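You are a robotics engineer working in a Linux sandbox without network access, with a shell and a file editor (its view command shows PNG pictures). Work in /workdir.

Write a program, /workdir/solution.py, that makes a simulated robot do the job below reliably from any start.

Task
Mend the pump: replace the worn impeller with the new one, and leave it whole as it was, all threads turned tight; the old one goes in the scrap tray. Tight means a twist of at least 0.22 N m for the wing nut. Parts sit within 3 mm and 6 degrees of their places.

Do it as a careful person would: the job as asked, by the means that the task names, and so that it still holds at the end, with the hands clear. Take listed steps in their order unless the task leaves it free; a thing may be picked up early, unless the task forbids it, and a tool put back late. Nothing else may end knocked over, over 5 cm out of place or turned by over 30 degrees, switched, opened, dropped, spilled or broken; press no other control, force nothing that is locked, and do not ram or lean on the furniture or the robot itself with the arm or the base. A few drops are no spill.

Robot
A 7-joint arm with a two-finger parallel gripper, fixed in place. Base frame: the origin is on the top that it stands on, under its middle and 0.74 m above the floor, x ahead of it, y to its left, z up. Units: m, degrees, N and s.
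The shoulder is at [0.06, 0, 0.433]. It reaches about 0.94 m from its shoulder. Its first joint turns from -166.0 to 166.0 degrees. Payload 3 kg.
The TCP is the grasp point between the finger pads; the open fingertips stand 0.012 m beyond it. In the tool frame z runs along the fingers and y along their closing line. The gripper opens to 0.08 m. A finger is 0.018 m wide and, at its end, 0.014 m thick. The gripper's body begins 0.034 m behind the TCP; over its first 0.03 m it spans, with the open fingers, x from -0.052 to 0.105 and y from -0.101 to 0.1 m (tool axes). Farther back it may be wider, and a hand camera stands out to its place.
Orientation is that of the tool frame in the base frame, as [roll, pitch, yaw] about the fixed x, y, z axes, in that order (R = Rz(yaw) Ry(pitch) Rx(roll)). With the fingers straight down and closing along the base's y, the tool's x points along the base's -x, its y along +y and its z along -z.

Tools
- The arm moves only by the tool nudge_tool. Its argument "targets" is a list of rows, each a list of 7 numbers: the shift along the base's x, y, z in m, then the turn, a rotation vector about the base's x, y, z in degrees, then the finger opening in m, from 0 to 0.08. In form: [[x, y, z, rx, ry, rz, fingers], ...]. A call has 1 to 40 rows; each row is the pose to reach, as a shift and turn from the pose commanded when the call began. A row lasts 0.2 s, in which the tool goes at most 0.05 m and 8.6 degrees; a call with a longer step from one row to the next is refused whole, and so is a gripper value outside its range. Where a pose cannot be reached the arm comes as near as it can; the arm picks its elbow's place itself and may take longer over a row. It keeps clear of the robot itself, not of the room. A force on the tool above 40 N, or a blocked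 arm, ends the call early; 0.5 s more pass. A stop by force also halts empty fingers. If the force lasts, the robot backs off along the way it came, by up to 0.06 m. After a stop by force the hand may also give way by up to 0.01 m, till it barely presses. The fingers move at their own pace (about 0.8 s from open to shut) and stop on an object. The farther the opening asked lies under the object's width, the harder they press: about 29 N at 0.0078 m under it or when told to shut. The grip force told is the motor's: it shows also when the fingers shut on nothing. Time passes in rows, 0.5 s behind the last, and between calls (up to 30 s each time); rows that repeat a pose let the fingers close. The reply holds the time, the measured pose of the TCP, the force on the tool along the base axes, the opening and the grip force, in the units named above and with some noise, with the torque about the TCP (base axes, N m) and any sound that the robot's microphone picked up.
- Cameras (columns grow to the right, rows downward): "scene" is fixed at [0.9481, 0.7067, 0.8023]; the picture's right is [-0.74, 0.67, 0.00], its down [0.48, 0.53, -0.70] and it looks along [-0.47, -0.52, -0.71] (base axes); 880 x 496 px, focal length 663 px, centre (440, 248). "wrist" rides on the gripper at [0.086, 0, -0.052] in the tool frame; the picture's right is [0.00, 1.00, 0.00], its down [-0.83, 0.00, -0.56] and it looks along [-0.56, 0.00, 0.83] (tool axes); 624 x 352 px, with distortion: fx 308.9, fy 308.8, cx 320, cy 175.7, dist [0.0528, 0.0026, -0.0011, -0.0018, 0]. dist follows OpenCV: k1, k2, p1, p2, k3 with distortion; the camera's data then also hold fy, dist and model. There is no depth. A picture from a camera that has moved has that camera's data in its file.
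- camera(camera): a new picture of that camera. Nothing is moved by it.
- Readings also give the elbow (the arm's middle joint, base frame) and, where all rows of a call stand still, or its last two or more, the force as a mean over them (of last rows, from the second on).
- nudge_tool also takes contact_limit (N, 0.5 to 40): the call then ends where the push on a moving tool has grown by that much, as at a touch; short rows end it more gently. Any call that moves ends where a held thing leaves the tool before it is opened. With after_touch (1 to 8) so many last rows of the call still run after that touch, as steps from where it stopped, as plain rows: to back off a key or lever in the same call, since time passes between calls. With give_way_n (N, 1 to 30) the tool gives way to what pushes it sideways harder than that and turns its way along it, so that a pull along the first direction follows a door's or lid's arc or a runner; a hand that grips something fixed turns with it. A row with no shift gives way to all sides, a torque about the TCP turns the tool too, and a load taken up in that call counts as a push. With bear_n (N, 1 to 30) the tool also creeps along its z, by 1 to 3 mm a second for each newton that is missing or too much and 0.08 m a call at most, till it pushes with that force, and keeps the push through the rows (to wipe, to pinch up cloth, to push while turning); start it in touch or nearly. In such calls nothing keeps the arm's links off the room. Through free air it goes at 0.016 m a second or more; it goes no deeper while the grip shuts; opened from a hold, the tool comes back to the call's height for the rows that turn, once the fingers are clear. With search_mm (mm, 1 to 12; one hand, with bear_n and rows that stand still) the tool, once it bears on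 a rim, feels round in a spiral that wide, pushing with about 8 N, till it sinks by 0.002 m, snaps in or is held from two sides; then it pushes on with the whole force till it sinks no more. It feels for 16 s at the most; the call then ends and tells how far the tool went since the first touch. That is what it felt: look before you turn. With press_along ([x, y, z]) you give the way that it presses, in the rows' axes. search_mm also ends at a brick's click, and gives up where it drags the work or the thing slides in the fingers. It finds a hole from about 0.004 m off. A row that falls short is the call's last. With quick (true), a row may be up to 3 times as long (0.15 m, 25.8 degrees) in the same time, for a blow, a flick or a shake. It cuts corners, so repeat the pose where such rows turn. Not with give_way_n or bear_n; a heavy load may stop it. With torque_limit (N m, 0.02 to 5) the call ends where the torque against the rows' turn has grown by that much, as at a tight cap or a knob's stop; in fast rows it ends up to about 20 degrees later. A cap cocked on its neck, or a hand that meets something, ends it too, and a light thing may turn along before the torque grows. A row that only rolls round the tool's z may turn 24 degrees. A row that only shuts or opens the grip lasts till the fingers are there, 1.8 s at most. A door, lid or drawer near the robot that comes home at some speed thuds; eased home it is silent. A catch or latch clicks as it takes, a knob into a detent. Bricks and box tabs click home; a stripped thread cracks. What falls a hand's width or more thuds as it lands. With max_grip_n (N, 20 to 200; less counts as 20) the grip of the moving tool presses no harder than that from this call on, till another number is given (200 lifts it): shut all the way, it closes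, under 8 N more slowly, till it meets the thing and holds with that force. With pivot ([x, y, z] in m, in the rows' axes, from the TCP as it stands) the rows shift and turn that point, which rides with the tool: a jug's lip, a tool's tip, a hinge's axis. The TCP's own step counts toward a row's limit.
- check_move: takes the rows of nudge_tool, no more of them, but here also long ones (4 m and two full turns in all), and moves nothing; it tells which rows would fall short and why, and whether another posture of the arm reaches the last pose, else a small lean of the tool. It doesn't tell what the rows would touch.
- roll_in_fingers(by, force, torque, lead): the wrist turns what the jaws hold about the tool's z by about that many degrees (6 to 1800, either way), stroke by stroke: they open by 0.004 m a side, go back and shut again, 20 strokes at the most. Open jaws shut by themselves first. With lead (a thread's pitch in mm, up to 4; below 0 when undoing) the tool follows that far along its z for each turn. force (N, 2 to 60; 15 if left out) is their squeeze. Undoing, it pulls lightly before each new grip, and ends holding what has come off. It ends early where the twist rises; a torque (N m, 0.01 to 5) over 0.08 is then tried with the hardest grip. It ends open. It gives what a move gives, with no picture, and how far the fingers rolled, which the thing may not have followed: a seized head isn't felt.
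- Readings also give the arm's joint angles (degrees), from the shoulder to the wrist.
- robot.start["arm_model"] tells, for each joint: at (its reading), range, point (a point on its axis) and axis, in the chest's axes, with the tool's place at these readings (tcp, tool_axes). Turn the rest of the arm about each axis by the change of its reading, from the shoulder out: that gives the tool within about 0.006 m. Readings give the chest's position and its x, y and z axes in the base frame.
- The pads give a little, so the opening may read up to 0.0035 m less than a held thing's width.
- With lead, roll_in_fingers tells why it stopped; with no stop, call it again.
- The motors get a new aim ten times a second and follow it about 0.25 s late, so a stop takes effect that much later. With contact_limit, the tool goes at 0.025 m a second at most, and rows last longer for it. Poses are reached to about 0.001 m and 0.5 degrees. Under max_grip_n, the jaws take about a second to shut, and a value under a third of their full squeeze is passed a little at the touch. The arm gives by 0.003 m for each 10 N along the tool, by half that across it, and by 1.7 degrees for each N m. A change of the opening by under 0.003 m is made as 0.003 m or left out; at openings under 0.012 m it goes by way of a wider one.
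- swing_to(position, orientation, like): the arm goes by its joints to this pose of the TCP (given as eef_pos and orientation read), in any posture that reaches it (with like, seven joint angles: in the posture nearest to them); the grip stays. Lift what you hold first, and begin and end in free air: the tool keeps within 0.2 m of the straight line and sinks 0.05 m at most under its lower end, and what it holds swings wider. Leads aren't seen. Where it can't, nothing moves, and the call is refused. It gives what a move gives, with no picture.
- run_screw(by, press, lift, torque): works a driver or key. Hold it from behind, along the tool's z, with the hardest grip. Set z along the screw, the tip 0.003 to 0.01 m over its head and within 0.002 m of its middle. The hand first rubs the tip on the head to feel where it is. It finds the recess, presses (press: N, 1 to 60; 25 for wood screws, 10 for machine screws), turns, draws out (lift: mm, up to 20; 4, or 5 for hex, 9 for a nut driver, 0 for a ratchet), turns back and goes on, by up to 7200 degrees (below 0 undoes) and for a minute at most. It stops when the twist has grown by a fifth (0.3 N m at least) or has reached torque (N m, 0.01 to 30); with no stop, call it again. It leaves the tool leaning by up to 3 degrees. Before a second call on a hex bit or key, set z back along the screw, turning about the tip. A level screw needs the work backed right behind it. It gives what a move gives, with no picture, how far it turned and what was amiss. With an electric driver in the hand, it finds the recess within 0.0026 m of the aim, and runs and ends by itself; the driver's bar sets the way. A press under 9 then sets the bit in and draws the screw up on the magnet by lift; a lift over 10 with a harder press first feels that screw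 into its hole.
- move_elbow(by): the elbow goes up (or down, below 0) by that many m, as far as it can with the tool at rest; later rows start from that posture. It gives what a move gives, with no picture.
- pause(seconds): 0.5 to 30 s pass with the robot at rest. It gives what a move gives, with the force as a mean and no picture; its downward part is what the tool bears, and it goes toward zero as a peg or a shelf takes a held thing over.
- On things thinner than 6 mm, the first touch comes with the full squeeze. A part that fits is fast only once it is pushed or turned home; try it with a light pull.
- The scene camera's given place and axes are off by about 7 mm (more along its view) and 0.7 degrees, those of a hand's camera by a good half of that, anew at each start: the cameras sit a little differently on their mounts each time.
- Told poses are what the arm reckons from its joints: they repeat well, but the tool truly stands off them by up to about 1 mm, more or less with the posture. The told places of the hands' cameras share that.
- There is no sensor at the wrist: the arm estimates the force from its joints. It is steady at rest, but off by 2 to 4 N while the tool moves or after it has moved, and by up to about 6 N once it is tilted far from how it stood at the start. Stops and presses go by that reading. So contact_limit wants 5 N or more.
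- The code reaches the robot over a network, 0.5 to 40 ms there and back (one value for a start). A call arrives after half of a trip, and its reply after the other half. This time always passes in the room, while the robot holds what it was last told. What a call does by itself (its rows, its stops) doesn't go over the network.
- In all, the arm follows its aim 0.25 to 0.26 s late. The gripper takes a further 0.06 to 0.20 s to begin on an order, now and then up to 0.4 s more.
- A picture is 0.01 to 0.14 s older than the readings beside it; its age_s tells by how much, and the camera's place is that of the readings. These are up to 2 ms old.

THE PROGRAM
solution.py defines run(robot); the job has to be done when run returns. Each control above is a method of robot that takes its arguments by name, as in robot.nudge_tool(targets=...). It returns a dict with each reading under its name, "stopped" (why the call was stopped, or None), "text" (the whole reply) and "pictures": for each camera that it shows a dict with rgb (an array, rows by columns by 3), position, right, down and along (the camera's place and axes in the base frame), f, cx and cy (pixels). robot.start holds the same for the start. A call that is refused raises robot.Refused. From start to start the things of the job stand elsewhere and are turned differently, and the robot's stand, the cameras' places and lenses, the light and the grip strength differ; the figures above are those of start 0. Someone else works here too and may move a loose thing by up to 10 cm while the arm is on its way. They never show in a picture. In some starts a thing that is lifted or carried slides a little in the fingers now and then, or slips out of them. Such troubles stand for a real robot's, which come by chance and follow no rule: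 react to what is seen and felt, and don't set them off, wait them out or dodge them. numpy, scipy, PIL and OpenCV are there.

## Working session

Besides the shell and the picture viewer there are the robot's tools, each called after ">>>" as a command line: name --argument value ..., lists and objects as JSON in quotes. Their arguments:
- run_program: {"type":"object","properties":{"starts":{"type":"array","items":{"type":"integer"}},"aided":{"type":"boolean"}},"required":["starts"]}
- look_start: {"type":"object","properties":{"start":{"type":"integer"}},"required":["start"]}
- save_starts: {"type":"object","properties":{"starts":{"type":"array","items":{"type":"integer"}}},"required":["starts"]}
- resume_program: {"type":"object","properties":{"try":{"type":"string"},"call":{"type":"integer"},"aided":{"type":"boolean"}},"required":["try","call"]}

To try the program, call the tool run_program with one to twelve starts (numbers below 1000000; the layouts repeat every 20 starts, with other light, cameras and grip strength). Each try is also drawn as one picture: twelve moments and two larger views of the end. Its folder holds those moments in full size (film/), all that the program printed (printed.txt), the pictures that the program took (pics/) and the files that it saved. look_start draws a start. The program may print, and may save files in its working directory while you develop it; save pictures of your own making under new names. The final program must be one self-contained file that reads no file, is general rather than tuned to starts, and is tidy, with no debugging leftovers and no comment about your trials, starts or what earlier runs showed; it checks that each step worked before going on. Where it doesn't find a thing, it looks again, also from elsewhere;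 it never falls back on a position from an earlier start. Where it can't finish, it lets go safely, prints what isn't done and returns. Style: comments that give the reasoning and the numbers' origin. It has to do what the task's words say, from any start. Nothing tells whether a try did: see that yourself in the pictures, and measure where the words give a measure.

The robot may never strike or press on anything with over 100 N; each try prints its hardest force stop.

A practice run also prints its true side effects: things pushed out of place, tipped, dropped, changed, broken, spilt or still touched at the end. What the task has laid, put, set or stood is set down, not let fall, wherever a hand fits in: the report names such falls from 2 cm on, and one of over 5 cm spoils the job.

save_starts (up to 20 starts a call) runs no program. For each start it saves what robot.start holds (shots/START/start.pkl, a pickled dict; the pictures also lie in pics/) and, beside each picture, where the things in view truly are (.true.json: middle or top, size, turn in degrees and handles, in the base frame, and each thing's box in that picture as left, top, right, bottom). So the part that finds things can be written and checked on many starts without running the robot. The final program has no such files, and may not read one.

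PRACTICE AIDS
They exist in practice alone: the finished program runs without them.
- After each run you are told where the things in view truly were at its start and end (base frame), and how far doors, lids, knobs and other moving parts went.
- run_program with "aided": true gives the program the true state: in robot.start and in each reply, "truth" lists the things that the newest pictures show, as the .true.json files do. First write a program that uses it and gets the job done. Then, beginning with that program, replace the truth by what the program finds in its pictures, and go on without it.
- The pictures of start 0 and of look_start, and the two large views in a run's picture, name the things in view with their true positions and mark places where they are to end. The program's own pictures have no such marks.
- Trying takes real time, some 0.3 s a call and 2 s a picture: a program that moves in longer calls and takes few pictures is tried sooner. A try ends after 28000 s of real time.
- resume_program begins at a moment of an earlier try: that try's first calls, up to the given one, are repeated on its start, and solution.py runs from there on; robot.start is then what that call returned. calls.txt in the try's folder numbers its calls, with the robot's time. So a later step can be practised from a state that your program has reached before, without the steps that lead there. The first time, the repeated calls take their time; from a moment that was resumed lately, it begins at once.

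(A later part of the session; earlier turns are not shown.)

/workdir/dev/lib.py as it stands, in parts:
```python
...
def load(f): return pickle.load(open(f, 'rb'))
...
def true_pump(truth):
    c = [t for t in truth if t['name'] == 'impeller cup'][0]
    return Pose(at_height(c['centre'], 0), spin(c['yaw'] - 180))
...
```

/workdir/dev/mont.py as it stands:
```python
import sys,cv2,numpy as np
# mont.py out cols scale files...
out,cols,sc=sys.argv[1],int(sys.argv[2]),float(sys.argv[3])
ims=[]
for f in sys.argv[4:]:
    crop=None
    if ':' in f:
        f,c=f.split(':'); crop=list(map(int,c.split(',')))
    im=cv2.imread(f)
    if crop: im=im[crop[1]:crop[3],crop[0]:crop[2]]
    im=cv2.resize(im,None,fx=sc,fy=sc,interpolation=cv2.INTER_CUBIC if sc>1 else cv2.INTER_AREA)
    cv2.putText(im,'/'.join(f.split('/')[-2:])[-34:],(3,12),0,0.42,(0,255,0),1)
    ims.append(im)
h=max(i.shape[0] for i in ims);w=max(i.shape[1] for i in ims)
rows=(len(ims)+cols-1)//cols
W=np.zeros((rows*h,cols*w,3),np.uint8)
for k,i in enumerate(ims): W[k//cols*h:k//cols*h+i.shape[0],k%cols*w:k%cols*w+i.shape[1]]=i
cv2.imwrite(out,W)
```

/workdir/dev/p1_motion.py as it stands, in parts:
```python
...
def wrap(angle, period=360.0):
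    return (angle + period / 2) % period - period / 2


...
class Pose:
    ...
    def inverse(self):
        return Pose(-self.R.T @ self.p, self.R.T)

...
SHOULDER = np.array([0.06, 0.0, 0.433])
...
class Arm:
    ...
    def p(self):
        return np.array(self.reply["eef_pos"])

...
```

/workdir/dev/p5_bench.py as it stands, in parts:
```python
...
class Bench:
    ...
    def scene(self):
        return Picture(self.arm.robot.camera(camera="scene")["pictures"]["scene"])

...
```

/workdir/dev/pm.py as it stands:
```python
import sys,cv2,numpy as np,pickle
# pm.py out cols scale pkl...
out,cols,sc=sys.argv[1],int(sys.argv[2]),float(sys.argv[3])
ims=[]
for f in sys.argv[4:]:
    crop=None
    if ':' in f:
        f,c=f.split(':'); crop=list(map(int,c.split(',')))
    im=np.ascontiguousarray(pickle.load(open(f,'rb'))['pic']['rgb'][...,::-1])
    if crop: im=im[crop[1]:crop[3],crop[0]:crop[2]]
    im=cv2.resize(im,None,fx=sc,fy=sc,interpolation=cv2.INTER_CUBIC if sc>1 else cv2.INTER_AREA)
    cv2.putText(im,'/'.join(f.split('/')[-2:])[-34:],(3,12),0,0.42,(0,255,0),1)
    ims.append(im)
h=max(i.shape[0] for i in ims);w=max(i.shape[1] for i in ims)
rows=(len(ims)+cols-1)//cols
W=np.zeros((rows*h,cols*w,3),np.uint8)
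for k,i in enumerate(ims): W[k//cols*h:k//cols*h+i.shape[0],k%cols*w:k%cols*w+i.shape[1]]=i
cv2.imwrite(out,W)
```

View /workdir/start0/pics/000_scene.png

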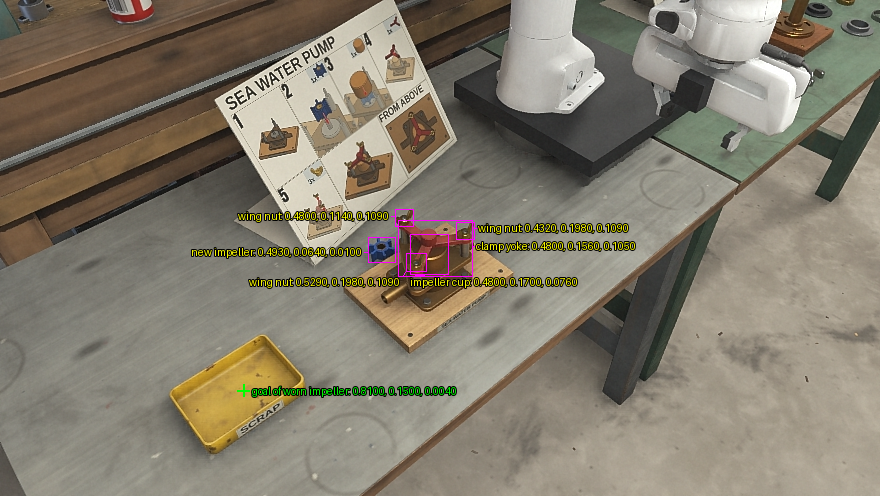

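```bash
cd /workdir && cat dev/base.py | head -150; ls runs/004_start1 runs/005_start1 runs/009_start1 runs/011_start0 | head -120; cat runs/011_start0/log.txt
```

```text
import numpy as np, cv2, pickle
from scipy.spatial.transform import Rotation as Rot

def down(yaw, pitch=0.0):
    """tool down; yaw = direction in which the camera looks"""
    return Rot.from_euler('z', yaw, degrees=True) * Rot.from_euler('y', -pitch, degrees=True) * Rot.from_euler('xyz', [180, 0, 180], degrees=True)

class Arm:
    def __init__(s, robot):
        s.r = robot; s.last = robot.start; s.grip = 0.08 if robot.start['finger_force'] < 3 else 0.0; s.n = 0
    @property
    def p(s): return np.array(s.last['eef_pos'])
    @property
    def R(s): return Rot.from_euler('xyz', s.last['orientation'], degrees=True)
    def show(s, tag=''):
        l = s.last
        x = [x[:150] for x in l['text'].split('\n') if x.split(':')[0] not in ('time', 'eef_pos', 'orientation', 'contact_force', 'torque', 'width', 'finger_force', 'joint angles', 'elbow', 'chest position', 'chest axes', 'mean force', "joints allow a turn about the tool's z of")]
        print(tag, np.round(np.array(l['eef_pos']) * 1000, 1).tolist(), 'yaw', round((l['orientation'][2] + 360) % 360 - 180, 1), 'F', l.get('mean force', l['contact_force']), 'Tz', l['torque'][2], 'w', round(l['width'] * 1000, 1), *x)
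    def call(s, name, **k):
        s.last = getattr(s.r, name)(**k); return s.last
    def go(s, p=None, R=None, grip=None, step=0.04, turn=8.0, hold=0, **k):
        if grip is not None: s.grip = grip
        d = np.zeros(3) if p is None else np.array(p) - s.p
        w = np.zeros(3) if R is None else (R * s.R.inv()).as_rotvec(degrees=True)
        n = max(1, int(np.ceil(max(np.linalg.norm(d) / step, np.linalg.norm(w) / turn))))
        while n > 0:
            m = min(n, 40 - hold)
            rows = [[*(d * (i + 1) / n), *(w * (i + 1) / n), s.grip] for i in range(m)]
            if m == n: rows += [rows[-1]] * hold
            s.call('nudge_tool', targets=[[float(x) for x in r] for r in rows], **k)
            if s.last['stopped']: break
            d = d * (n - m) / n; w = w * (n - m) / n; n -= m
        return s.last
    def pic(s, name, cam='wrist'):
        r = s.r.camera(camera=cam)
        p = r['pictures'][cam]
        pickle.dump({'pic': p, 'p': s.p, 'R': s.R.as_matrix(), 'truth': r.get('truth'), 'last': {k: v for k, v in s.last.items() if k != 'pictures'}}, open(f'{name}.pkl', 'wb'))
        cv2.imwrite(f'{name}.png', p['rgb'][..., ::-1])
        return p
    def look(s, target, dist, yaw, pitch=0):
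        R = down(yaw, pitch)
        cam = np.array(target) - dist * R.apply([-0.56, 0, 0.83])
        return s.go(cam - R.apply([0.086, 0, -0.052]), R, hold=1)

def truth(a, name=None, cam='scene'):
    t = a.r.camera(camera=cam)['truth']
    return [(x['name'], x.get('centre'), x['yaw'], x.get('tilt')) for x in t if name is None or name in x['name']]

def roll(a, deg, dz=0.0, step=20, hold=0, **k):
    n = int(np.ceil(abs(deg) / step))
    rows = [[0, 0, dz * (i + 1) / n, 0, 0, deg * (i + 1) / n, a.grip] for i in range(n)]
    return a.call('nudge_tool', targets=rows + [rows[-1]] * hold, **k)

def grip(a, w, **k):
    a.grip = w
    return a.call('nudge_tool', targets=[[0, 0, 0, 0, 0, 0, w]], **k)

def rel(a, d, step=0.02, hold=0, **k):
    d = np.array(d, float)
    n = max(1, int(np.ceil(np.linalg.norm(d) / step)))
    rows = [[*(float(x) for x in d * (i + 1) / n), 0, 0, 0, a.grip] for i in range(n)]
    return a.call('nudge_tool', targets=rows + [rows[-1]] * hold, **k)

def over(a, p, yaw, z=0.15, grip=None):
    if a.p[2] < z - 0.003: a.go([*a.p[:2], z])
    a.go([p[0], p[1], z], down(yaw), grip=grip, hold=1)

class Kin:
    def __init__(s, m, chest):
        s.at = np.array(m['at']); s.pt = np.array(m['point']) + chest; s.ax = np.array(m['axis']); s.ax /= np.linalg.norm(s.ax, axis=1)[:, None]
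        s.tcp = np.array(m['tcp']) + chest; s.R0 = Rot.from_matrix(np.array(m['tool_axes']).T).as_matrix(); s.rng = np.array(m['range'])
    def fk(s, q):
        R = np.eye(3); t = np.zeros(3); P = []; A = []
        for i in range(7):
            P.append(R @ s.pt[i] + t); A.append(R @ s.ax[i])
            Ri = Rot.from_rotvec(s.ax[i] * np.radians(q[i] - s.at[i])).as_matrix()
            t = t + R @ (s.pt[i] - Ri @ s.pt[i]); R = R @ Ri
        return R @ s.tcp + t, R @ s.R0, np.array(P), np.array(A)
    def ik(s, p, R):
        b = np.degrees(np.arctan2(p[1], p[0] - 0.06)); x = -R.as_matrix()[:, 0]
        yaw = np.degrees(np.arctan2(x[1], x[0]))
        ref = np.array([b, 25, 0, 130, 0, 25, (b - yaw + 225) % 360 - 225]); q = ref.copy()
        W = np.array([1, 1, 0.3, 1, 0.3, 1, 1.0])
        for it in range(40):
            t, Rq, P, A = s.fk(q)
            e = np.r_[p - t, 0.3 * (R * Rot.from_matrix(Rq).inv()).as_rotvec()]
            if np.linalg.norm(e) < 1e-4: break
            J = np.vstack([np.cross(A, t - P).T, 0.3 * A.T]) * W
            dq = np.degrees(W * (J.T @ np.linalg.solve(J @ J.T + 1e-5 * np.eye(6), e)))
            q = q + dq * min(1, 15 / np.abs(dq).max())
        return q, np.linalg.norm(e)
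runs/004_start1:
c0.pkl
c0.png
c1.pkl
c1.png
c2.pkl
c2.png
c3.pkl
c3.png
c4.pkl
c4.png
calls.txt
film
film.png
parked0.pkl
parked0.png
parked1.pkl
parked1.png
parked2.pkl
parked2.png
pics
printed.txt
solution.py
w0.pkl
w0.png
w1.pkl
w1.png
w2.pkl
w2.png
y0.pkl
y0.png
y1.pkl
y1.png
y2.pkl
y2.png
y3.pkl
y3.png

runs/005_start1:
c0.pkl
c0.png
c1.pkl
c1.png
c2.pkl
c2.png
calls.txt
film
film.png
n0.pkl
n0.png
n1.pkl
n1.png
n2.pkl
n2.png
n3.pkl
n3.png
n4.pkl
n4.png
o0.pkl
o0.png
o1.pkl
o1.png
o2.pkl
o2.png
o3.pkl
o3.png
pics
printed.txt
s0.pkl
s0.png
s1.pkl
s1.png
s2.pkl
s2.png
solution.py
y0.pkl
y0.png
y1.pkl
y1.png
y2.pkl
y2.png

runs/009_start1:
calls.txt
film
film.png
pics
printed.txt
solution.py
t150.pkl
t150.png
t270.pkl
t270.png
t30.pkl
t30.png

runs/011_start0:
c0004.pkl
c0007.pkl
c0010.pkl
c0013.pkl
c0016.pkl
c0019.pkl
c0022.pkl
c0025.pkl
c0028.pkl
c0031.pkl
calls.txt
film
film.png
log.txt
pics
printed.txt
solution.py
1 1s call<line<rise<travel [233.2, 405.1, 330.1] y-0.1 l0 F [1, -2, -3] T 0.02 w79.9 j [146, 0, 43, 66] 
2 4s call<travel<look_from_above<find_pump [527.8, 191.8, 329.8] y22.5 l34 F [2, -2, -3] T -0.33 w79.9 j [104, 5, 89, -5] 
3 5s call<line<travel<look_from_above [526.9, 192.8, 329.0] y22.5 l34 F [2, -1, -1] T -0.18 w79.9 j [104, 5, 89, -4] 
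4 PIC wrist picture<look_from_above<find_pump<survey
5 6s call<travel<survey [547.7, 107.4, 329.1] y21.5 l34 F [1, -2, -1] T -0.17 w79.9 j [107, 1, 87, -11] 
6 7s call<line<travel<survey [546.9, 108.3, 329.4] y21.5 l34 F [1, -1, -1] T -0.11 w79.9 j [106, 1, 88, -11] 
7 PIC wrist picture<survey
8 8s call<travel<survey [537.1, 136.4, 329.2] y22.1 l34 F [1, -2, -1] T -0.24 w79.9 j [107, 2, 88, -8] 
9 9s call<line<travel<survey [536.2, 135.8, 329.6] y21.5 l34 F [1, -2, -1] T -0.26 w79.9 j [107, 3, 88, -8] 
10 PIC wrist picture<survey
11 11s call<travel<survey [499.8, 227.8, 329.3] y22.0 l34 F [2, -4, 0] T -0.29 w79.9 j [107, 6, 88, 0] 
12 12s call<line<travel<survey [499.8, 229.3, 329.3] y21.4 l34 F [2, -3, 0] T -0.31 w79.9 j [107, 6, 88, 0] 
13 PIC wrist picture<survey
14 13s call<travel<survey [488.0, 256.1, 329.8] y22.0 l34 F [1, -3, -1] T -0.29 w79.9 j [106, 8, 88, 2] 
15 14s call<line<travel<survey [488.3, 257.8, 328.9] y21.5 l34 F [1, -3, 0] T -0.2 w79.9 j [106, 8, 89, 3] 
16 PIC wrist picture<survey
17 17s call<travel<survey [471.2, 172.1, 182.1] y-38.4 l-0 F [1, 0, -2] T 0.2 w79.9 j [147, 16, 20, 49] 
18 18s call<line<travel<survey [471.2, 172.9, 182.1] y-38.3 l-0 F [1, -1, -2] T 0.05 w79.9 j [146, 16, 20, 49] 
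19 PIC wrist picture<survey
20 20s call<travel<survey [512.1, 181.1, 175.4] y21.9 l30 F [0, -1, 0] T 0.0 w79.9 j [115, 7, 65, -5] 
21 21s call<line<travel<survey [512.7, 180.5, 174.2] y21.7 l30 F [2, -2, 0] T -0.01 w79.9 j [115, 7, 65, -5] 
22 PIC wrist picture<survey
23 24s call<travel<survey [477.5, 157.8, 182.9] y81.5 l-0 F [1, 0, 0] T 0.03 w79.9 j [147, 1, 19, -62] 
24 25s call<line<travel<survey [477.8, 157.6, 181.6] y81.4 l0 F [1, 0, 1] T 0.01 w79.9 j [147, 1, 20, -61] 
25 PIC wrist picture<survey
26 27s call<travel<survey [556.7, 189.2, 181.4] y122.3 l-0 F [0, 0, -1] T 0.08 w79.9 j [130, -2, 26, -99] 
27 28s call<line<travel<survey [558.1, 188.9, 182.9] y121.7 l-0 F [0, -1, -1] T 0.03 w79.9 j [130, -2, 27, -99] 
28 PIC wrist picture<survey
29 30s call<travel<survey [487.1, 165.6, 182.0] y171.7 l0 F [1, -1, -1] T -0.09 w79.9 j [145, -10, 20, -143] 
30 30s call<line<travel<survey [488.1, 165.7, 181.7] y171.5 l-0 F [1, -2, -2] T -0.02 w79.9 j [144, -9, 21, -143] 
31 PIC wrist picture<survey
```

```bash
cd /workdir && for r in 004 005 008 009; do echo "=== $r"; sed -n '/^def run/,$p' runs/${r}_start1/solution.py; done; head -c 5000 runs/009_start1/printed.txt
```

```text
=== 004
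def run(robot):
    a = Arm(robot)
    c = np.array([0.48, 0.07, 0.0])
    park = [c + [0.20, -0.02, 0], c + [0.20, 0.04, 0], c + [0.20, 0.10, 0]]
    for k, ang in enumerate([270, 30, 150]):
        n = c + [0.056 * np.cos(np.radians(ang)), 0.056 * np.sin(np.radians(ang)), 0.114]
        over(a, n, -22.5, 0.16, 0.044)
        a.go(n + [0, 0, 0.005], down(-22.5), hold=1)
        a.go(n, down(-22.5), hold=2); a.show('at nut')
        for i in range(16):
            grip(a, 0.0, max_grip_n=40)
            if i in (0, 1): a.show('grip')
            roll(a, 180, 0.0005, step=23)
            if i in (0, 1): a.show('roll')
            if i >= 11:
                z0 = a.p[2]
                rel(a, [0, 0, 0.002], hold=2); a.show('pull')
                if a.p[2] - z0 > 0.0013: break
                rel(a, [0, 0, -0.002])
            grip(a, 0.044)
            roll(a, -180, step=23)
        over(a, park[k], 90, 0.15)
        over(a, park[k], 0, 0.15)
        a.go(park[k] + [0, 0, 0.025], hold=1); a.show()
        rel(a, [0, 0, -0.02], step=0.002, contact_limit=5); a.show('down'); print(a.last['text'])
        grip(a, 0.044); a.show('open')
        rel(a, [0, 0, 0.03], hold=1); a.show(); a.pic(f'parked{k}')
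        print(truth(a, 'nut'))
    # yoke
    over(a, c, 0, 0.16, 0.05)
    a.go(c + [0, 0, 0.135], hold=1); a.pic('y0')
    a.go(c + [0, 0, 0.114], hold=1); a.show('at yoke')
    grip(a, 0.0, max_grip_n=40); a.show('grip'); a.pic('y1')
    rel(a, [0, 0, 0.03], step=0.003, hold=1, contact_limit=15); a.show('lift'); a.pic('y2')
    yp = c + [0.18, -0.12, 0]
    over(a, yp, 0, 0.15)
    a.go(yp + [0, 0, 0.035], hold=1)
    rel(a, [0, 0, -0.03], step=0.002, contact_limit=5); a.show('down')
    grip(a, 0.05); rel(a, [0, 0, 0.03], hold=1); a.pic('y3')
    print(truth(a))
    over(a, c, 30, 0.16, 0.08); a.pic('c0')
    a.go(c + [0, 0, 0.12], hold=1); a.pic('c1')
    a.go(c + [0, 0, 0.088], hold=1); a.show('at cup')
    grip(a, 0.0, max_grip_n=40); a.show('grip'); a.pic('c2')
    rel(a, [0, 0, 0.05], step=0.003, hold=1, contact_limit=25); a.show('lift'); a.pic('c3')
    cp = c + [-0.16, -0.06, 0]
    over(a, cp, 30, 0.16)
    a.go(cp + [0, 0, 0.04], down(0), hold=1)
    rel(a, [0, 0, -0.03], step=0.002, contact_limit=5); a.show('down')
    grip(a, 0.08); rel(a, [0, 0, 0.03], hold=1); a.pic('c4')
    over(a, c, 0, 0.16)
    a.look(c + [0, 0, 0.08], 0.15, 0, 0); a.pic('w0')
    a.look(c + [0, 0, 0.08], 0.16, 0, -34); a.pic('w1')
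    a.look(c + [0, 0, 0.08], 0.15, 60, 0); a.pic('w2')
    print(truth(a, cam='wrist'))
=== 005
def run(robot):
    a = Arm(robot)
    c = np.array([0.48, 0.07, 0.0])
    over(a, c, 30, 0.14, 0.06)
    a.go(c + [0, 0, 0.11], hold=1); a.pic('o0')
    a.go(c + [0, 0, 0.082], hold=1); a.show('at old')
    grip(a, 0.0, max_grip_n=40); a.show('grip'); a.pic('o1')
    for i in range(6):
        rel(a, [0, 0, 0.002], hold=1); a.show('pull')
    rel(a, [0, 0, 0.025], hold=1); a.show('pull'); a.pic('o2')
    t = np.array([0.81, 0.05, 0])
    over(a, t, 30, 0.14)
    a.go(t + [0, 0, 0.035], down(0), hold=1)
    rel(a, [0, 0, -0.03], step=0.002, contact_limit=6); a.show('down')
    grip(a, 0.06); rel(a, [0, 0, 0.04], hold=1); a.pic('o3')
    print(truth(a, 'impeller'))
    over(a, c, 0, 0.16)
    a.look(c + [0, 0, 0.08], 0.15, 0, 0); a.pic('s0')
    a.look(c + [0, 0, 0.08], 0.16, 0, -34); a.pic('s1')
    a.look(c + [0, 0, 0.08], 0.13, 30, 0); a.pic('s2')
    n = np.array([0.244, 0.119, 0])
    over(a, n, 66, 0.16, 0.06)
    a.go(n + [0, 0, 0.045], hold=1); a.pic('n0')
    a.go(n + [0, 0, 0.017], hold=1); a.show('at new')
    grip(a, 0.0, max_grip_n=40); a.show('grip'); a.pic('n1')
    over(a, c, 30, 0.15)
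    a.go(c + [0, 0, 0.112], down(30), hold=1); a.show(); a.pic('n2')
    rel(a, [0, 0, -0.035], step=0.002, contact_limit=6); a.show('down'); a.pic('n3')
    print(truth(a, 'new', 'wrist'))
    for i in range(4):
        rel(a, [0, 0, -0.0015], hold=1); a.show('push')
    print(truth(a, 'new', 'wrist'))
    grip(a, 0.06); rel(a, [0, 0, 0.04], hold=1); a.pic('n4')
    print(truth(a, 'new', 'wrist'))
    cp = np.array([0.32, 0.009, 0])
    over(a, cp, 0, 0.15, 0.08)
    a.go(cp + [0, 0, 0.028], hold=1); grip(a, 0); a.show('cup')
    over(a, c, 30, 0.16)
    a.go(c + [0, 0, 0.12], down(30), hold=1); a.show(); a.pic('c0')
    rel(a, [0, 0, -0.04], step=0.002, contact_limit=6); a.show('down'); a.pic('c1')
    for i in range(3):
        rel(a, [0, 0, -0.0015], hold=1); a.show('push')
    grip(a, 0.08); rel(a, [0, 0, 0.04], hold=1); a.pic('c2')
    print(truth(a, 'cup', 'wrist'))
    yp = np.array([0.6603, -0.0492, 0])
    over(a, yp, 0, 0.15, 0.05)
    a.go(yp + [0, 0, 0.021], hold=1); grip(a, 0); a.show('yoke')
    over(a, c, 0, 0.16)
    a.go(c + [0, 0, 0.137], down(0), hold=1); a.show(); a.pic('y0')
    rel(a, [0, 0, -0.03], step=0.002, contact_limit=6); a.show('down'); a.pic('y1')
    for i in range(3):
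        rel(a, [0, 0, -0.0015], hold=1); a.show('push')
    grip(a, 0.05); rel(a, [0, 0, 0.04], hold=1); a.pic('y2')
    print(truth(a, 'yoke', 'wrist'))
=== 008
def run(robot):
    a = Arm(robot)
    c = np.array([0.48, 0.07, 0.0])
    for ang, force, yaw0, w in [(270, 60, 22.5, 0.044), (30, 200, 22.5, 0.044), (150, 200, 90, 0.05)]:
        n = c + [0.056 * np.cos(np.radians(ang)), 0.056 * np.sin(np.radians(ang)), 0.114 if yaw0 < 90 else 0.116]
        over(a, n, yaw0, 0.16, w)
        a.go(n + [0, 0, 0.005], down(yaw0), hold=1)
        a.go(n, down(yaw0), hold=2)
        grip(a, 0.0, max_grip_n=force); a.show('grip'); print(a.last['finger_force'], tq(a))
        out = []
        for i in range(9):
            roll(a, -1.0 if i < 4 else -3, hold=1)
            if 'crack' in a.last['text'] or a.last['stopped']: a.show('!!')
            out.append((a.last['orientation'][2], tq(a, 3), a.last['width']))
        print(out); nut(a)
        grip(a, w); rel(a, [0, 0, 0.04])
=== 009
def run(robot):
    a = Arm(robot)
    c = np.array([0.48, 0.07, 0.0])
    for ang, z, yaw0, steps in [(270, 0.114, -22.5, [-12] + [-4] * 10), (30, 0.1215, 0, [-4, -4, -2, -2, -2, -2, -2, -2, -2, -3, -3, -3]), (150, 0.1215, 0, [])]:
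        n = c + [0.056 * np.cos(np.radians(ang)), 0.056 * np.sin(np.radians(ang)), z]
        over(a, n, yaw0, 0.16, 0.03)
        a.go(n + [0, 0, 0.005], down(yaw0), hold=1)
        a.go(n, down(yaw0), hold=2)
        grip(a, 0.0); a.show('grip'); print(a.last['finger_force'], tq(a))
        out = []
        for s in steps:
            roll(a, s, hold=1)
            if 'crack' in a.last['text'] or a.last['stopped']: a.show('!!')
            out.append((round(a.last['orientation'][2] % 360 - 180, 1), tq(a, 3), a.last['width']))
        if not steps:
            a.call('roll_in_fingers', by=90, force=30, torque=0.35, lead=1.0); a.show('rif')
        print(out); nut(a); a.pic(f't{ang}')
        grip(a, 0.03); rel(a, [0, 0, 0.04])
grip [479.9, 14.2, 114.3] yaw -22.2 F [-0.32, -1.46, 0.7] Tz 0.1 w 14.1
38.3 -0.01
[(-33.7, 0.19, 0.0143), (-38.0, 0.23, 0.0143), (-41.8, 0.25, 0.0145), (-45.6, 0.08, 0.0145), (-49.6, 0.26, 0.0147), (-53.5, 0.34, 0.0147), (-57.4, 0.42, 0.0147), (-61.3, 0.31, 0.0147), (-65.1, 0.35, 0.0149), (-69.1, 0.48, 0.0149), (-73.1, 0.63, 0.0149)]
[139.0, -180.0, -180.0]
grip [529.5, 97.9, 123.8] yaw 0.1 F [-0.24, -1.04, 3.45] Tz 0.02 w 2.9
38.0 -0.01
[(-3.3, 0.12, 0.0029), (-7.2, 0.18, 0.0029), (-9.1, 0.16, 0.0029), (-11.3, 0.09, 0.0029), (-13.0, 0.15, 0.0029), (-15.1, 0.32, 0.0029), (-17.1, 0.33, 0.0029), (-18.7, 0.43, 0.0029), (-21.0, 0.36, 0.0032), (-23.9, 0.39, 0.0029), (-26.6, 0.41, 0.0032), (-29.8, 0.52, 0.0032)]
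[139.0, 151.0, -180.0]
grip [431.5, 98.1, 122.2] yaw 0.0 F [0.35, -0.9, 0.04] Tz -0.21 w 5.3
37.9 -0.2
rif [431.6, 98.1, 122.1] yaw -21.6 F [0.71, 0.67, -1.38] Tz 0.05 w 12.2 fingers rolled: 11.0 strokes: 2 stopped: the twist at the wrist rose to the torque asked for
[]
[139.0, 151.0, 163.0]
```

```bash
cd /workdir && python dev/pm.py /tmp/m1.png 3 0.8 runs/004_start1/{w0,w1,w2,c0,c1,y0,parked0}.pkl runs/005_start1/{s0,s1,s2,o0,n0}.pkl && echo ok
```

```text
ok
```

View /tmp/m1.png

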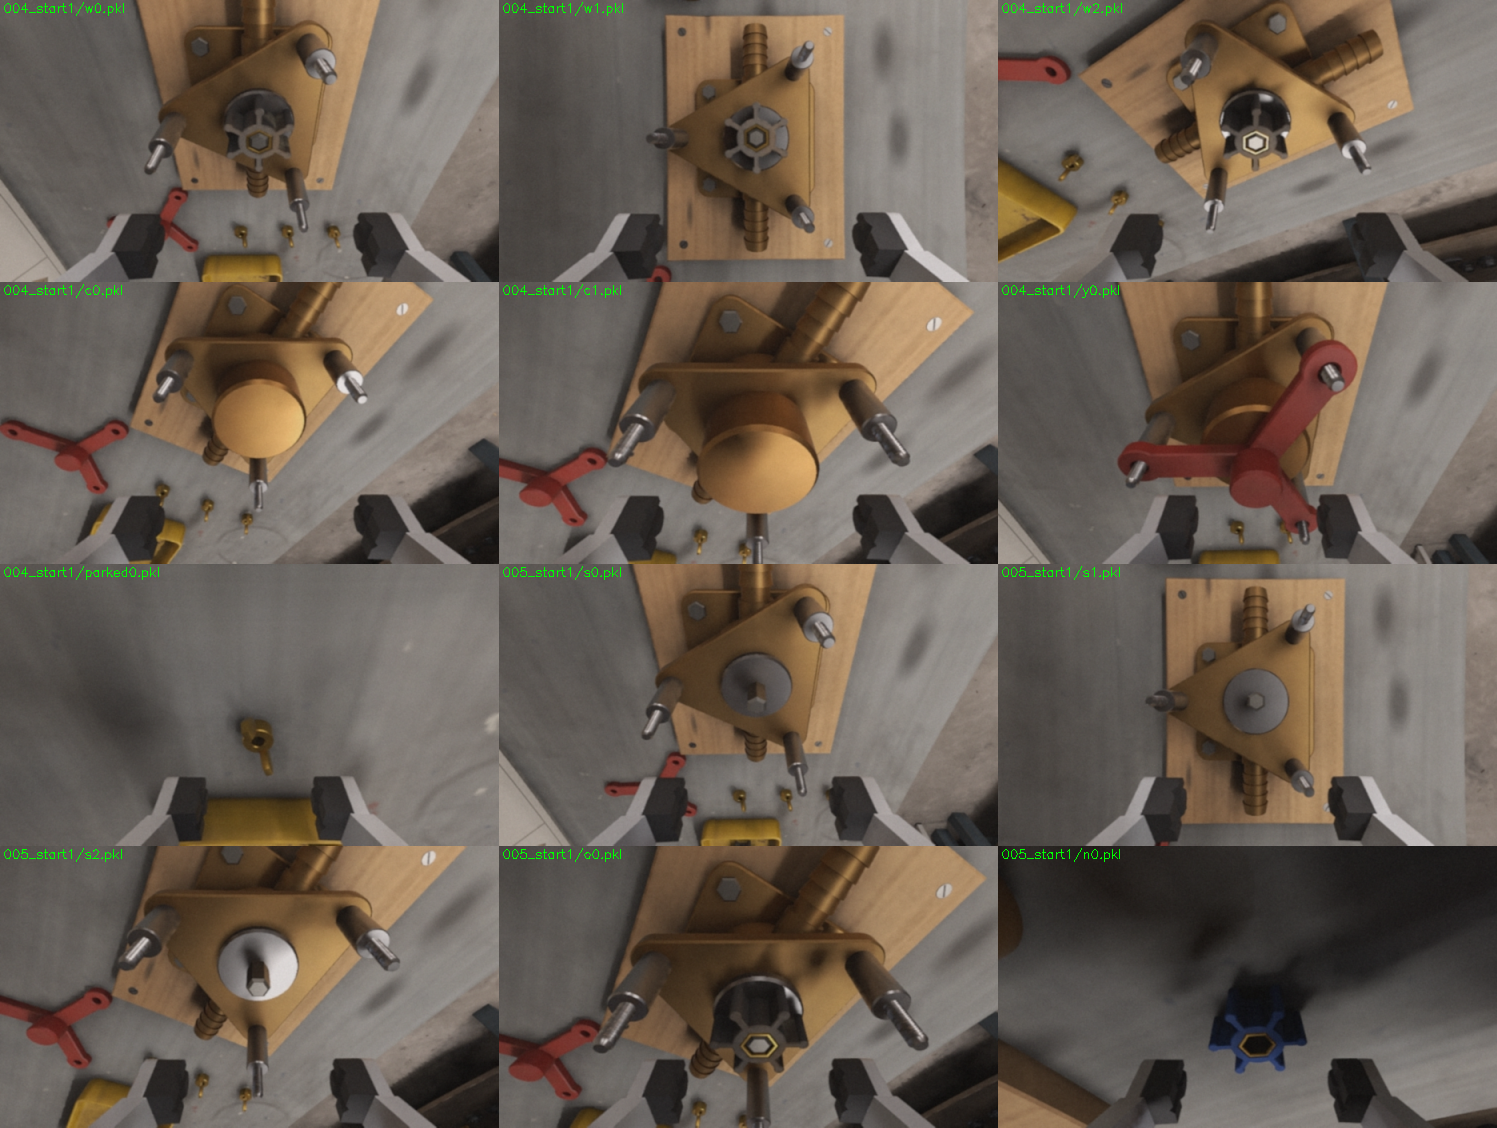

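```bash
cd /workdir && python dev/mont.py /tmp/m1.png 4 0.5 $(for s in $(seq 0 19); do ls shots/$s/pics/*scene.png | head -1; done) && python - <<'E'
exec(open('/workdir/dev/lib.py').read())
for s in range(20):
    t=json.load(open(glob.glob(f'/workdir/shots/{s}/pics/*scene.true.json')[0]))
    t=t if isinstance(t,list) else t.get('things',t)
    try:
        P=true_pump(t); n=[x for x in t if x['name']=='new impeller']
        print(s,P.p[:2].round(3),round(wrap(P.yaw)),'shoulder in pump frame',P.inverse()(SHOULDER)[:2].round(2), P.inverse()(n[0]['centre'])[:2].round(3) if n else None, round(wrap(n[0]['yaw']-P.yaw,60)) if n else None)
    except Exception as e: print(s,repr(e))
E
```

```text
0 [0.48 0.17] 0 shoulder in pump frame [-0.42 -0.17] [ 0.013 -0.106] 6
1 [0.48 0.07] 0 shoulder in pump frame [-0.42 -0.07] [-0.236  0.049] -24
2 [0.48 0.07] 0 shoulder in pump frame [-0.42 -0.07] [-0.197  0.132] -30
3 [0.43 0.12] 0 shoulder in pump frame [-0.37 -0.12] [ 0.054 -0.196] 10
4 [0.48 0.12] 0 shoulder in pump frame [-0.42 -0.12] [-0.161  0.031] 9
5 [0.48 0.07] 0 shoulder in pump frame [-0.42 -0.07] [-0.203 -0.045] 18
6 [0.29  0.389] 45 shoulder in pump frame [-0.44 -0.11] [-0.068 -0.139] -18
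7 [0.29  0.389] 45 shoulder in pump frame [-0.44 -0.11] [-0.016  0.136] 22
8 [0.48 0.17] 0 shoulder in pump frame [-0.42 -0.17] [-0.213  0.049] 6
9 [0.219 0.46 ] 45 shoulder in pump frame [-0.44 -0.21] [ 0.045 -0.137] -11
10 [0.48 0.17] 0 shoulder in pump frame [-0.42 -0.17] [-0.033  0.134] 4
11 [0.48 0.17] 0 shoulder in pump frame [-0.42 -0.17] [-0.286  0.099] 24
12 [ 0.389 -0.29 ] -45 shoulder in pump frame [-0.44 -0.03] [-0.047 -0.129] -12
13 [0.48 0.07] 0 shoulder in pump frame [-0.42 -0.07] [-0.132  0.131] -15
14 [0.48 0.12] 0 shoulder in pump frame [-0.42 -0.12] [ 0.178 -0.101] -24
15 [ 0.07 -0.48] -90 shoulder in pump frame [-0.48 -0.01] [-0.25  -0.006] 23
16 [0.43 0.12] 0 shoulder in pump frame [-0.37 -0.12] [ 0.054 -0.147] 16
17 [0.361 0.318] 45 shoulder in pump frame [-0.44 -0.01] [-0.163 -0.156] 22
18 [0.43 0.17] 0 shoulder in pump frame [-0.37 -0.17] [-0.195 -0.063] 17
19 [0.43 0.07] 0 shoulder in pump frame [-0.37 -0.07] [-0.193  0.117] 25
```

View /tmp/m1.png

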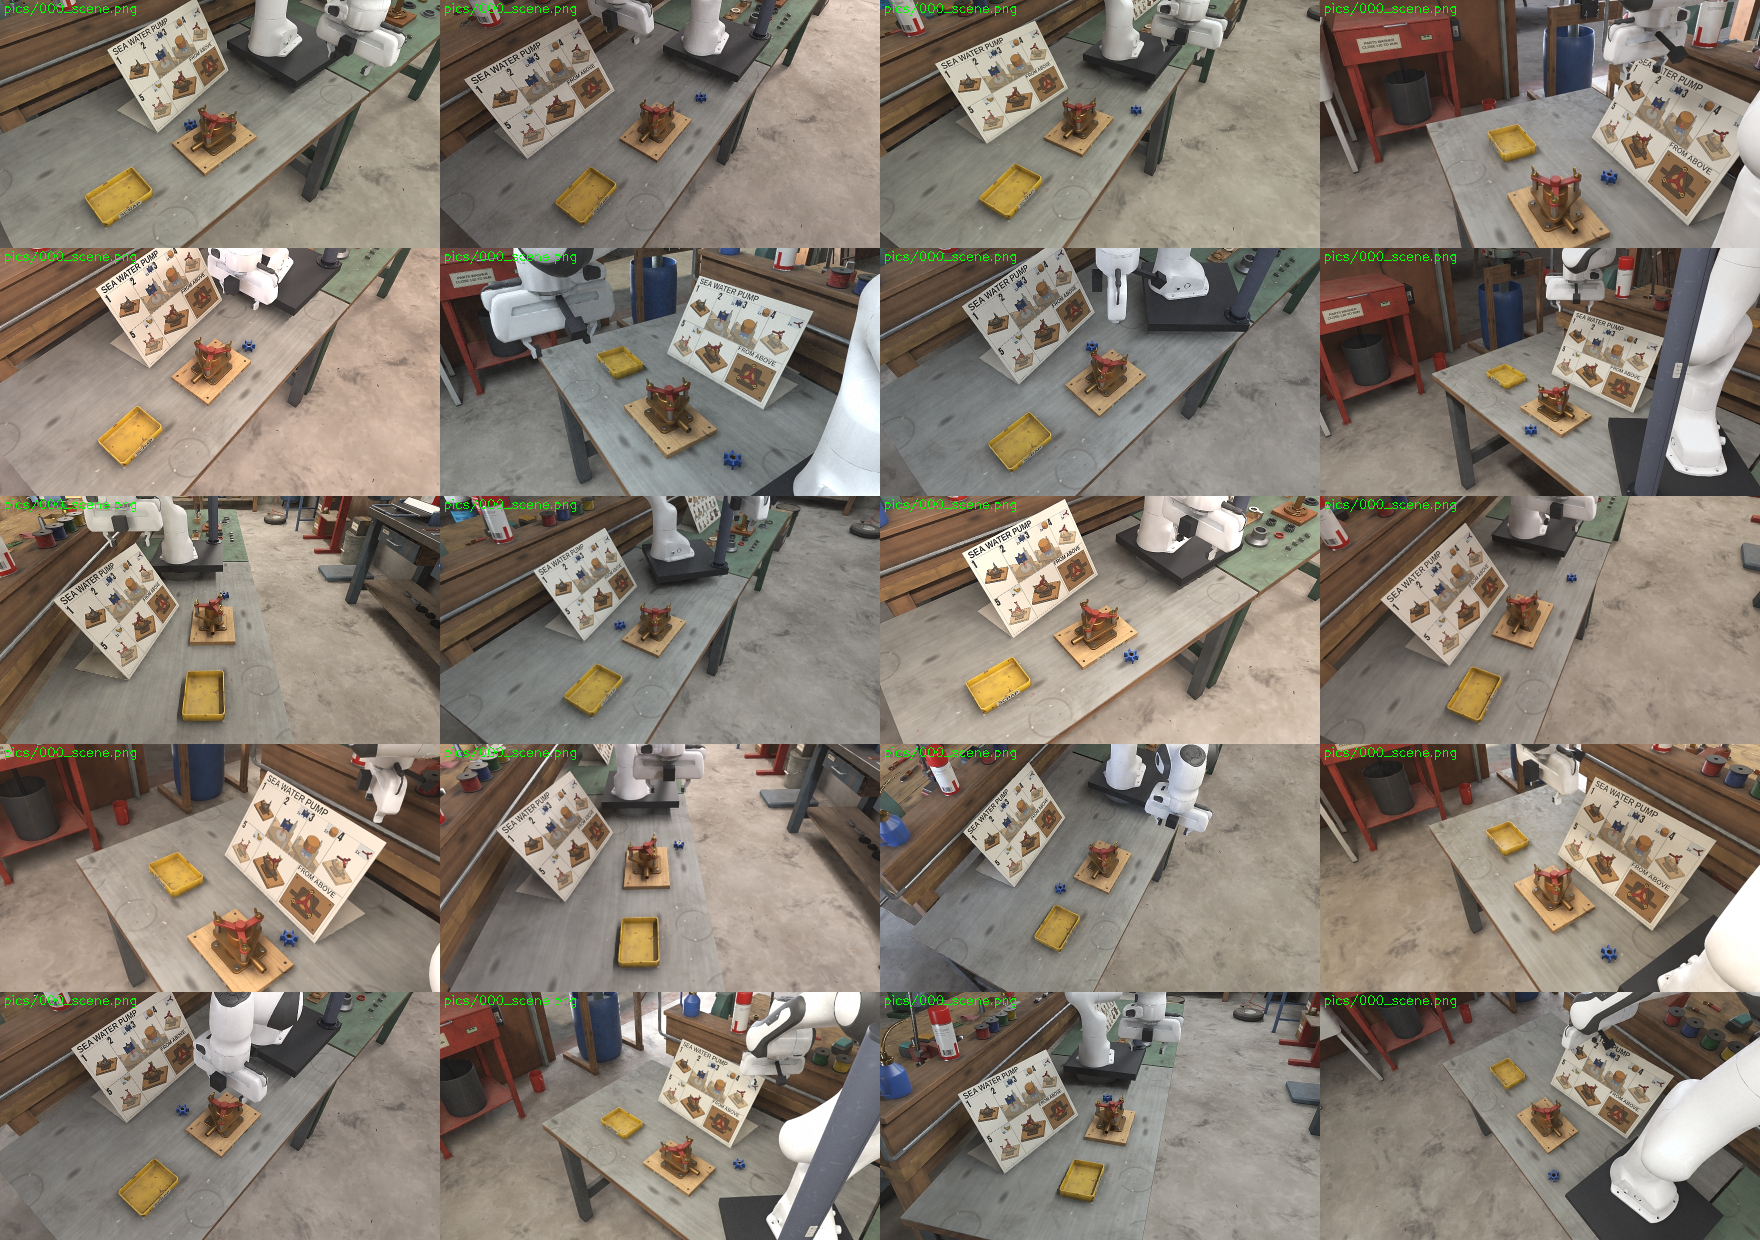

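```bash
cd /workdir && grep -E "^(down|open|push|lift|pull|grip|at )" runs/004_start1/printed.txt | cut -c1-210 | head -40; echo; cut -c1-210 runs/005_start1/printed.txt | head -50
```

```text
at nut t 4.2 p [0.4799, 0.0144, 0.1143] o [180.0, 0.0, 157.4] F [-0.7, -0.9, 0.1] T [0.01, 0.02, 0.07] w 0.0441 ff 0.0 j [-0.4, 23.2, 1.4, 149.3, -4.2, 7.5, 27.7]  
grip t 5.3 p [0.4799, 0.0142, 0.1143] o [-180.0, 0.0, 157.8] F [-0.7, -0.9, 0.4] T [0.07, 0.09, 0.06] w 0.0141 ff 38.3 j [-0.5, 23.2, 1.5, 149.3, -4.4, 7.5, 27.4]  
grip t 12.3 p [0.4798, 0.0142, 0.1143] o [179.8, -0.1, 157.5] F [1.3, 0.0, -0.3] T [0.08, 0.27, -0.07] w 0.0141 ff 38.1 j [-0.1, 23.2, 1.4, 149.4, -2.4, 7.5, 26.1]  
pull t 81.9 p [0.4797, 0.014, 0.1214] o [179.9, -0.2, -22.4] F [-0.8, -1.2, -0.5] T [0.16, 0.14, 0.02] w 0.0141 ff 37.9 j [-42.3, 28.5, 33.7, 145.1, -57.1, 18.6, -113.9]  
down t 91.6 p [0.6804, 0.0494, 0.0174] o [-179.9, 0.0, -180.0] F [0.9, -0.7, 0.5] T [0.06, 0.05, 0.13] w 0.0139 ff 38.2 j [-4.4, 56.0, 8.1, 100.9, -16.8, 24.3, 15.5] STOP stopped in row 7: the force on the tool
open t 92.8 p [0.6804, 0.0494, 0.0173] o [-179.9, 0.0, -180.0] F [0.8, -0.7, 0.1] T [0.06, 0.04, 0.12] w 0.0439 ff 0.1 j [-4.4, 56.0, 8.1, 100.9, -16.8, 24.3, 15.5]  
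at nut t 98.8 p [0.5285, 0.098, 0.1145] o [179.9, 0.3, 157.5] F [1.3, -1.4, -0.8] T [0.2, 0.17, 0.02] w 0.0439 ff 0.0 j [4.3, 27.8, 5.5, 138.7, -11.4, 13.6, 42.9]  
grip t 99.9 p [0.5285, 0.0979, 0.1144] o [179.9, 0.3, 157.5] F [1.1, -1.9, -0.6] T [0.13, 0.25, 0.09] w 0.0141 ff 38.0 j [4.3, 27.8, 5.5, 138.7, -11.4, 13.6, 42.9]  
grip t 106.3 p [0.5288, 0.0978, 0.1151] o [179.8, 0.1, 157.1] F [0.2, -1.7, -1.0] T [0.07, 0.18, -0.06] w 0.0141 ff 38.3 j [3.6, 27.7, 6.1, 138.6, -11.6, 13.9, 43.2]  
pull t 179.1 p [0.528, 0.098, 0.1221] o [179.9, 0.1, -22.6] F [0.8, -1.0, -1.4] T [0.02, 0.18, 0.03] w 0.0141 ff 37.9 j [-34.8, 35.9, 39.0, 134.7, -55.1, 26.9, -106.8]  
down t 188.9 p [0.6803, 0.1102, 0.014] o [179.7, -0.1, -179.7] F [0.3, 0.0, -0.1] T [0.26, -0.03, -0.1] w 0.0141 ff 38.5 j [-0.7, 57.6, 10.0, 98.5, -19.1, 25.7, 21.8] STOP stopped in row 7: the force on the too
open t 190.0 p [0.6803, 0.1102, 0.0139] o [179.7, -0.1, 179.8] F [-0.2, -0.3, -0.6] T [0.15, -0.1, 0.05] w 0.0441 ff 0.1 j [-0.6, 57.6, 9.9, 98.5, -19.0, 25.6, 22.2]  
at nut t 196.7 p [0.432, 0.0979, 0.1142] o [-180.0, 0.2, 157.4] F [-0.7, -0.9, -1.0] T [0.12, 0.0, -0.16] w 0.0441 ff 0.1 j [8.3, 21.0, 2.7, 155.1, -16.6, 3.9, 49.9]  
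grip t 198.2 p [0.432, 0.0978, 0.1142] o [-180.0, 0.2, 157.4] F [-1.1, -1.0, -0.9] T [0.09, 0.04, -0.08] w 0.0141 ff 37.8 j [8.2, 21.0, 2.7, 155.1, -16.6, 3.9, 49.9]  
grip t 205.1 p [0.4317, 0.0979, 0.1148] o [-179.9, 0.5, 157.0] F [0.0, -1.7, 0.0] T [0.08, 0.03, 0.06] w 0.0141 ff 38.0 j [6.4, 21.0, 3.4, 154.9, -22.2, 4.1, 54.7]  
pull t 277.3 p [0.4313, 0.0983, 0.1221] o [179.9, 0.4, -22.8] F [0.6, -1.4, -1.3] T [0.05, 0.07, -0.05] w 0.0143 ff 38.5 j [-35.6, 27.1, 37.3, 150.0, -63.4, 17.9, -96.3]  
down t 287.3 p [0.68, 0.1703, 0.0135] o [-179.9, 0.3, -179.7] F [-0.2, -0.2, -1.0] T [-0.12, 0.06, -0.11] w 0.0141 ff 37.6 j [4.5, 59.2, 10.6, 95.2, -20.5, 27.3, 27.9] STOP stopped in row 8: the force on the to
open t 288.4 p [0.6799, 0.1703, 0.0134] o [-179.9, 0.3, -179.7] F [0.1, 0.0, -1.9] T [-0.13, 0.05, -0.11] w 0.0441 ff 0.0 j [4.5, 59.2, 10.6, 95.2, -20.5, 27.3, 27.9]  
at yoke t 294.5 p [0.4798, 0.0696, 0.1138] o [179.9, 0.0, 179.8] F [0.6, -0.8, -0.2] T [0.08, 0.1, -0.04] w 0.0502 ff 0.0 j [-4.5, 24.3, 9.1, 147.5, -23.2, 9.2, 26.8]  
grip t 295.6 p [0.4798, 0.0696, 0.1138] o [179.9, 0.1, 179.8] F [0.5, -0.8, -0.1] T [0.08, 0.07, -0.04] w 0.0231 ff 37.8 j [-4.4, 24.3, 9.0, 147.5, -23.2, 9.1, 26.9]  
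lift t 298.4 p [0.4801, 0.0696, 0.1438] o [179.9, 0.0, 179.8] F [0.5, -0.8, -1.6] T [0.08, 0.06, -0.01] w 0.0231 ff 37.7 j [-8.6, 18.7, 13.9, 149.2, -19.3, 13.2, 23.6]  
down t 304.8 p [0.6603, -0.0492, 0.0212] o [-179.9, 0.0, 180.0] F [-0.5, -1.3, 1.0] T [0.32, 0.24, -0.08] w 0.0231 ff 38.2 j [-15.1, 53.6, 8.9, 105.9, -19.8, 22.0, 8.7] STOP stopped in row 10: the force on the 
at cup t 312.1 p [0.48, 0.0706, 0.0884] o [-179.9, 0.0, -150.0] F [0.5, -0.7, 0.9] T [0.18, -0.02, -0.06] w 0.08 ff 0.1 j [-6.2, 29.6, 8.6, 144.5, -35.9, 7.4, 6.9]  
grip t 313.8 p [0.48, 0.0705, 0.0884] o [-179.9, 0.1, -150.0] F [1.1, -0.4, 0.9] T [0.17, -0.03, -0.11] w 0.0578 ff 38.3 j [-6.2, 29.6, 8.6, 144.6, -35.9, 7.4, 6.9]  
lift t 317.9 p [0.4805, 0.0708, 0.1383] o [-179.9, 0.0, -150.0] F [1.3, -0.6, -3.8] T [0.12, 0.23, -0.14] w 0.0578 ff 38.3 j [-14.6, 20.6, 18.4, 148.2, -28.6, 13.6, 0.6]  
down t 326.3 p [0.32, 0.0092, 0.0285] o [179.9, -0.1, 180.0] F [0.0, -0.2, -2.8] T [-0.05, -0.12, 0.04] w 0.0578 ff 37.5 j [64.6, 48.2, -33.7, 152.6, 120.3, 28.8, -83.1] STOP stopped in row 8: the force on the 

at old t 340.1 p [0.48, 0.0707, 0.0813] o [179.8, -0.1, -150.1] F [0.3, -0.3, 0.8] T [-0.07, 0.22, -0.03] w 0.0598 ff 0.0 
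grip t 341.5 p [0.4801, 0.0705, 0.0814] o [179.8, -0.1, -150.1] F [0.2, 0.0, 0.5] T [-0.01, 0.09, -0.06] w 0.0449 ff 38.0 
pull t 342.4 p [0.4797, 0.0705, 0.0835] o [179.9, -0.1, -150.1] F [0.3, 0.3, -1.3] T [-0.13, 0.1, 0.07] w 0.0449 ff 37.4 
pull t 343.3 p [0.4799, 0.0706, 0.0853] o [179.9, -0.1, -150.1] F [0.4, -0.3, -0.1] T [0.06, 0.12, 0.05] w 0.0449 ff 37.5 
pull t 344.2 p [0.48, 0.0704, 0.0873] o [179.9, 0.0, -150.1] F [2.0, -1.1, -0.1] T [0.13, 0.1, 0.06] w 0.0449 ff 37.7 
pull t 345.1 p [0.4797, 0.0703, 0.088] o [179.9, -0.1, -150.1] F [2.5, -0.5, -6.1] T [0.12, 0.21, -0.02] w 0.0449 ff 38.2 
pull t 346.1 p [0.4796, 0.0702, 0.0885] o [179.8, -0.1, -150.1] F [1.6, -1.0, -11.1] T [0.18, 0.17, 0.04] w 0.0449 ff 38.0 
pull t 347.0 p [0.4798, 0.0703, 0.0908] o [179.9, -0.1, -150.1] F [1.3, -1.0, -10.9] T [-0.01, 0.21, -0.08] w 0.0449 ff 38.3 
pull t 348.1 p [0.4798, 0.0702, 0.119] o [179.9, -0.1, -150.1] F [1.5, 0.7, -0.8] T [-0.12, 0.14, -0.04] w 0.0449 ff 38.1 
down t 355.0 p [0.8104, 0.0498, 0.0234] o [-180.0, -0.4, -179.8] F [0.6, -0.1, 0.4] T [-0.03, 0.14, -0.01] w 0.0449 ff 38.4 STOP stopped in row 8: the force on the tool changed by as much a
[('new impeller', [0.244, 0.119, 0.01], 36.0, 0), ('impeller cup', [0.32, 0.009, 0.016], 150.0, 0), ('worn impeller', [0.81, 0.05, 0.014], 150.0, 0)]
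at new t 370.9 p [0.2443, 0.1195, 0.0164] o [180.0, 0.3, -118.2] F [0.8, -0.1, 1.7] T [0.13, 0.19, -0.07] w 0.0598 ff 0.0 
grip t 372.5 p [0.2443, 0.1195, 0.0164] o [179.9, 0.3, -118.2] F [0.8, 0.1, 2.0] T [0.12, 0.19, -0.07] w 0.0447 ff 38.4 
 t 378.4 p [0.4796, 0.0708, 0.1121] o [180.0, 0.3, -150.0] F [-0.8, -0.3, -0.1] T [0.21, -0.16, -0.02] w 0.0447 ff 38.1 
down t 382.6 p [0.4802, 0.0703, 0.0824] o [180.0, 0.2, -150.1] F [1.0, -1.7, -0.2] T [0.26, -0.05, 0.01] w 0.0447 ff 37.8 STOP stopped in row 18: the force on the tool changed by as much 
[('new impeller', [0.48, 0.07, 0.076], 4.0, 0)]
push t 383.5 p [0.4802, 0.0703, 0.0823] o [179.9, 0.3, -150.1] F [0.6, -1.7, 2.0] T [0.29, -0.03, 0.02] w 0.0447 ff 37.6 
push t 384.4 p [0.4802, 0.0703, 0.0823] o [179.9, 0.3, -150.1] F [-0.4, -2.3, 8.3] T [0.44, 0.14, -0.01] w 0.0447 ff 38.1 
push t 385.4 p [0.4804, 0.0703, 0.0823] o [179.9, 0.3, -150.1] F [-0.5, -1.8, 10.0] T [0.49, 0.11, 0.18] w 0.0447 ff 37.9 
push t 386.3 p [0.4805, 0.0702, 0.0821] o [180.0, 0.2, -150.2] F [-3.8, 2.7, 17.0] T [0.35, 0.17, -0.17] w 0.0447 ff 38.4 
[('new impeller', [0.48, 0.07, 0.076], 4.0, 0)]
[('new impeller', [0.48, 0.07, 0.076], 4.0, 0)]
cup t 394.4 p [0.3205, 0.0091, 0.0278] o [-180.0, 0.0, -180.0] F [0.5, -0.6, -0.1] T [-0.03, 0.05, 0.07] w 0.0578 ff 37.8 
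 t 398.6 p [0.4796, 0.0699, 0.1192] o [-179.8, 0.0, -149.8] F [0.1, -0.3, -2.3] T [-0.05, -0.17, 0.11] w 0.0578 ff 38.5 
down t 402.9 p [0.4801, 0.0705, 0.0876] o [-179.9, 0.0, -149.7] F [1.3, 0.9, -2.7] T [-0.03, 0.04, 0.08] w 0.0578 ff 38.2 STOP stopped in row 19: the force on the tool changed by as much 
push t 403.9 p [0.48, 0.0705, 0.0876] o [-179.9, 0.0, -149.7] F [3.2, 1.9, 1.0] T [0.1, 0.07, 0.04] w 0.0578 ff 37.9 
push t 404.8 p [0.4801, 0.0704, 0.0876] o [-180.0, 0.1, -149.7] F [3.9, 0.8, 0.8] T [0.23, 0.04, -0.03] w 0.0578 ff 38.4 
push t 405.7 p [0.4805, 0.0701, 0.0876] o [-180.0, 0.1, -149.7] F [1.5, 1.3, 10.5] T [0.29, 0.16, -0.07] w 0.0578 ff 38.1 
[('impeller cup', [0.48, 0.07, 0.076], -180.0, 0)]
yoke t 412.4 p [0.5324, 0.033, 0.1209] o [-179.5, 1.1, -153.4] F [0.7, -1.8, 0.6] T [0.26, 0.09, 0.11] w 0.0 ff 26.4 
 t 415.6 p [0.4803, 0.0701, 0.1369] o [179.8, 0.0, -179.9] F [0.3, 0.3, -0.4] T [-0.05, 0.23, 0.04] w 0.0 ff 26.6 
down t 419.1 p [0.4802, 0.0704, 0.1064] o [179.8, 0.0, -179.9] F [0.8, -1.2, -0.4] T [0.13, 0.07, -0.05] w 0.0 ff 26.5 
push t 420.0 p [0.4803, 0.0703, 0.1055] o [179.8, 0.0, -179.9] F [0.3, -0.8, -1.0] T [0.2, 0.1, 0.05] w 0.0 ff 26.8 
push t 421.0 p [0.4801, 0.0703, 0.1045] o [179.8, 0.0, -179.9] F [0.1, -0.5, 1.0] T [0.13, 0.19, 0.04] w 0.0 ff 26.7 
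push t 421.9 p [0.4801, 0.0703, 0.1045] o [179.9, 0.0, -179.9] F [-0.4, -0.3, 4.9] T [0.08, 0.18, 0.04] w 0.0 ff 26.6 
[('clamp yoke', [0.661, -0.063, 0.012], -180.0, 0)]
```

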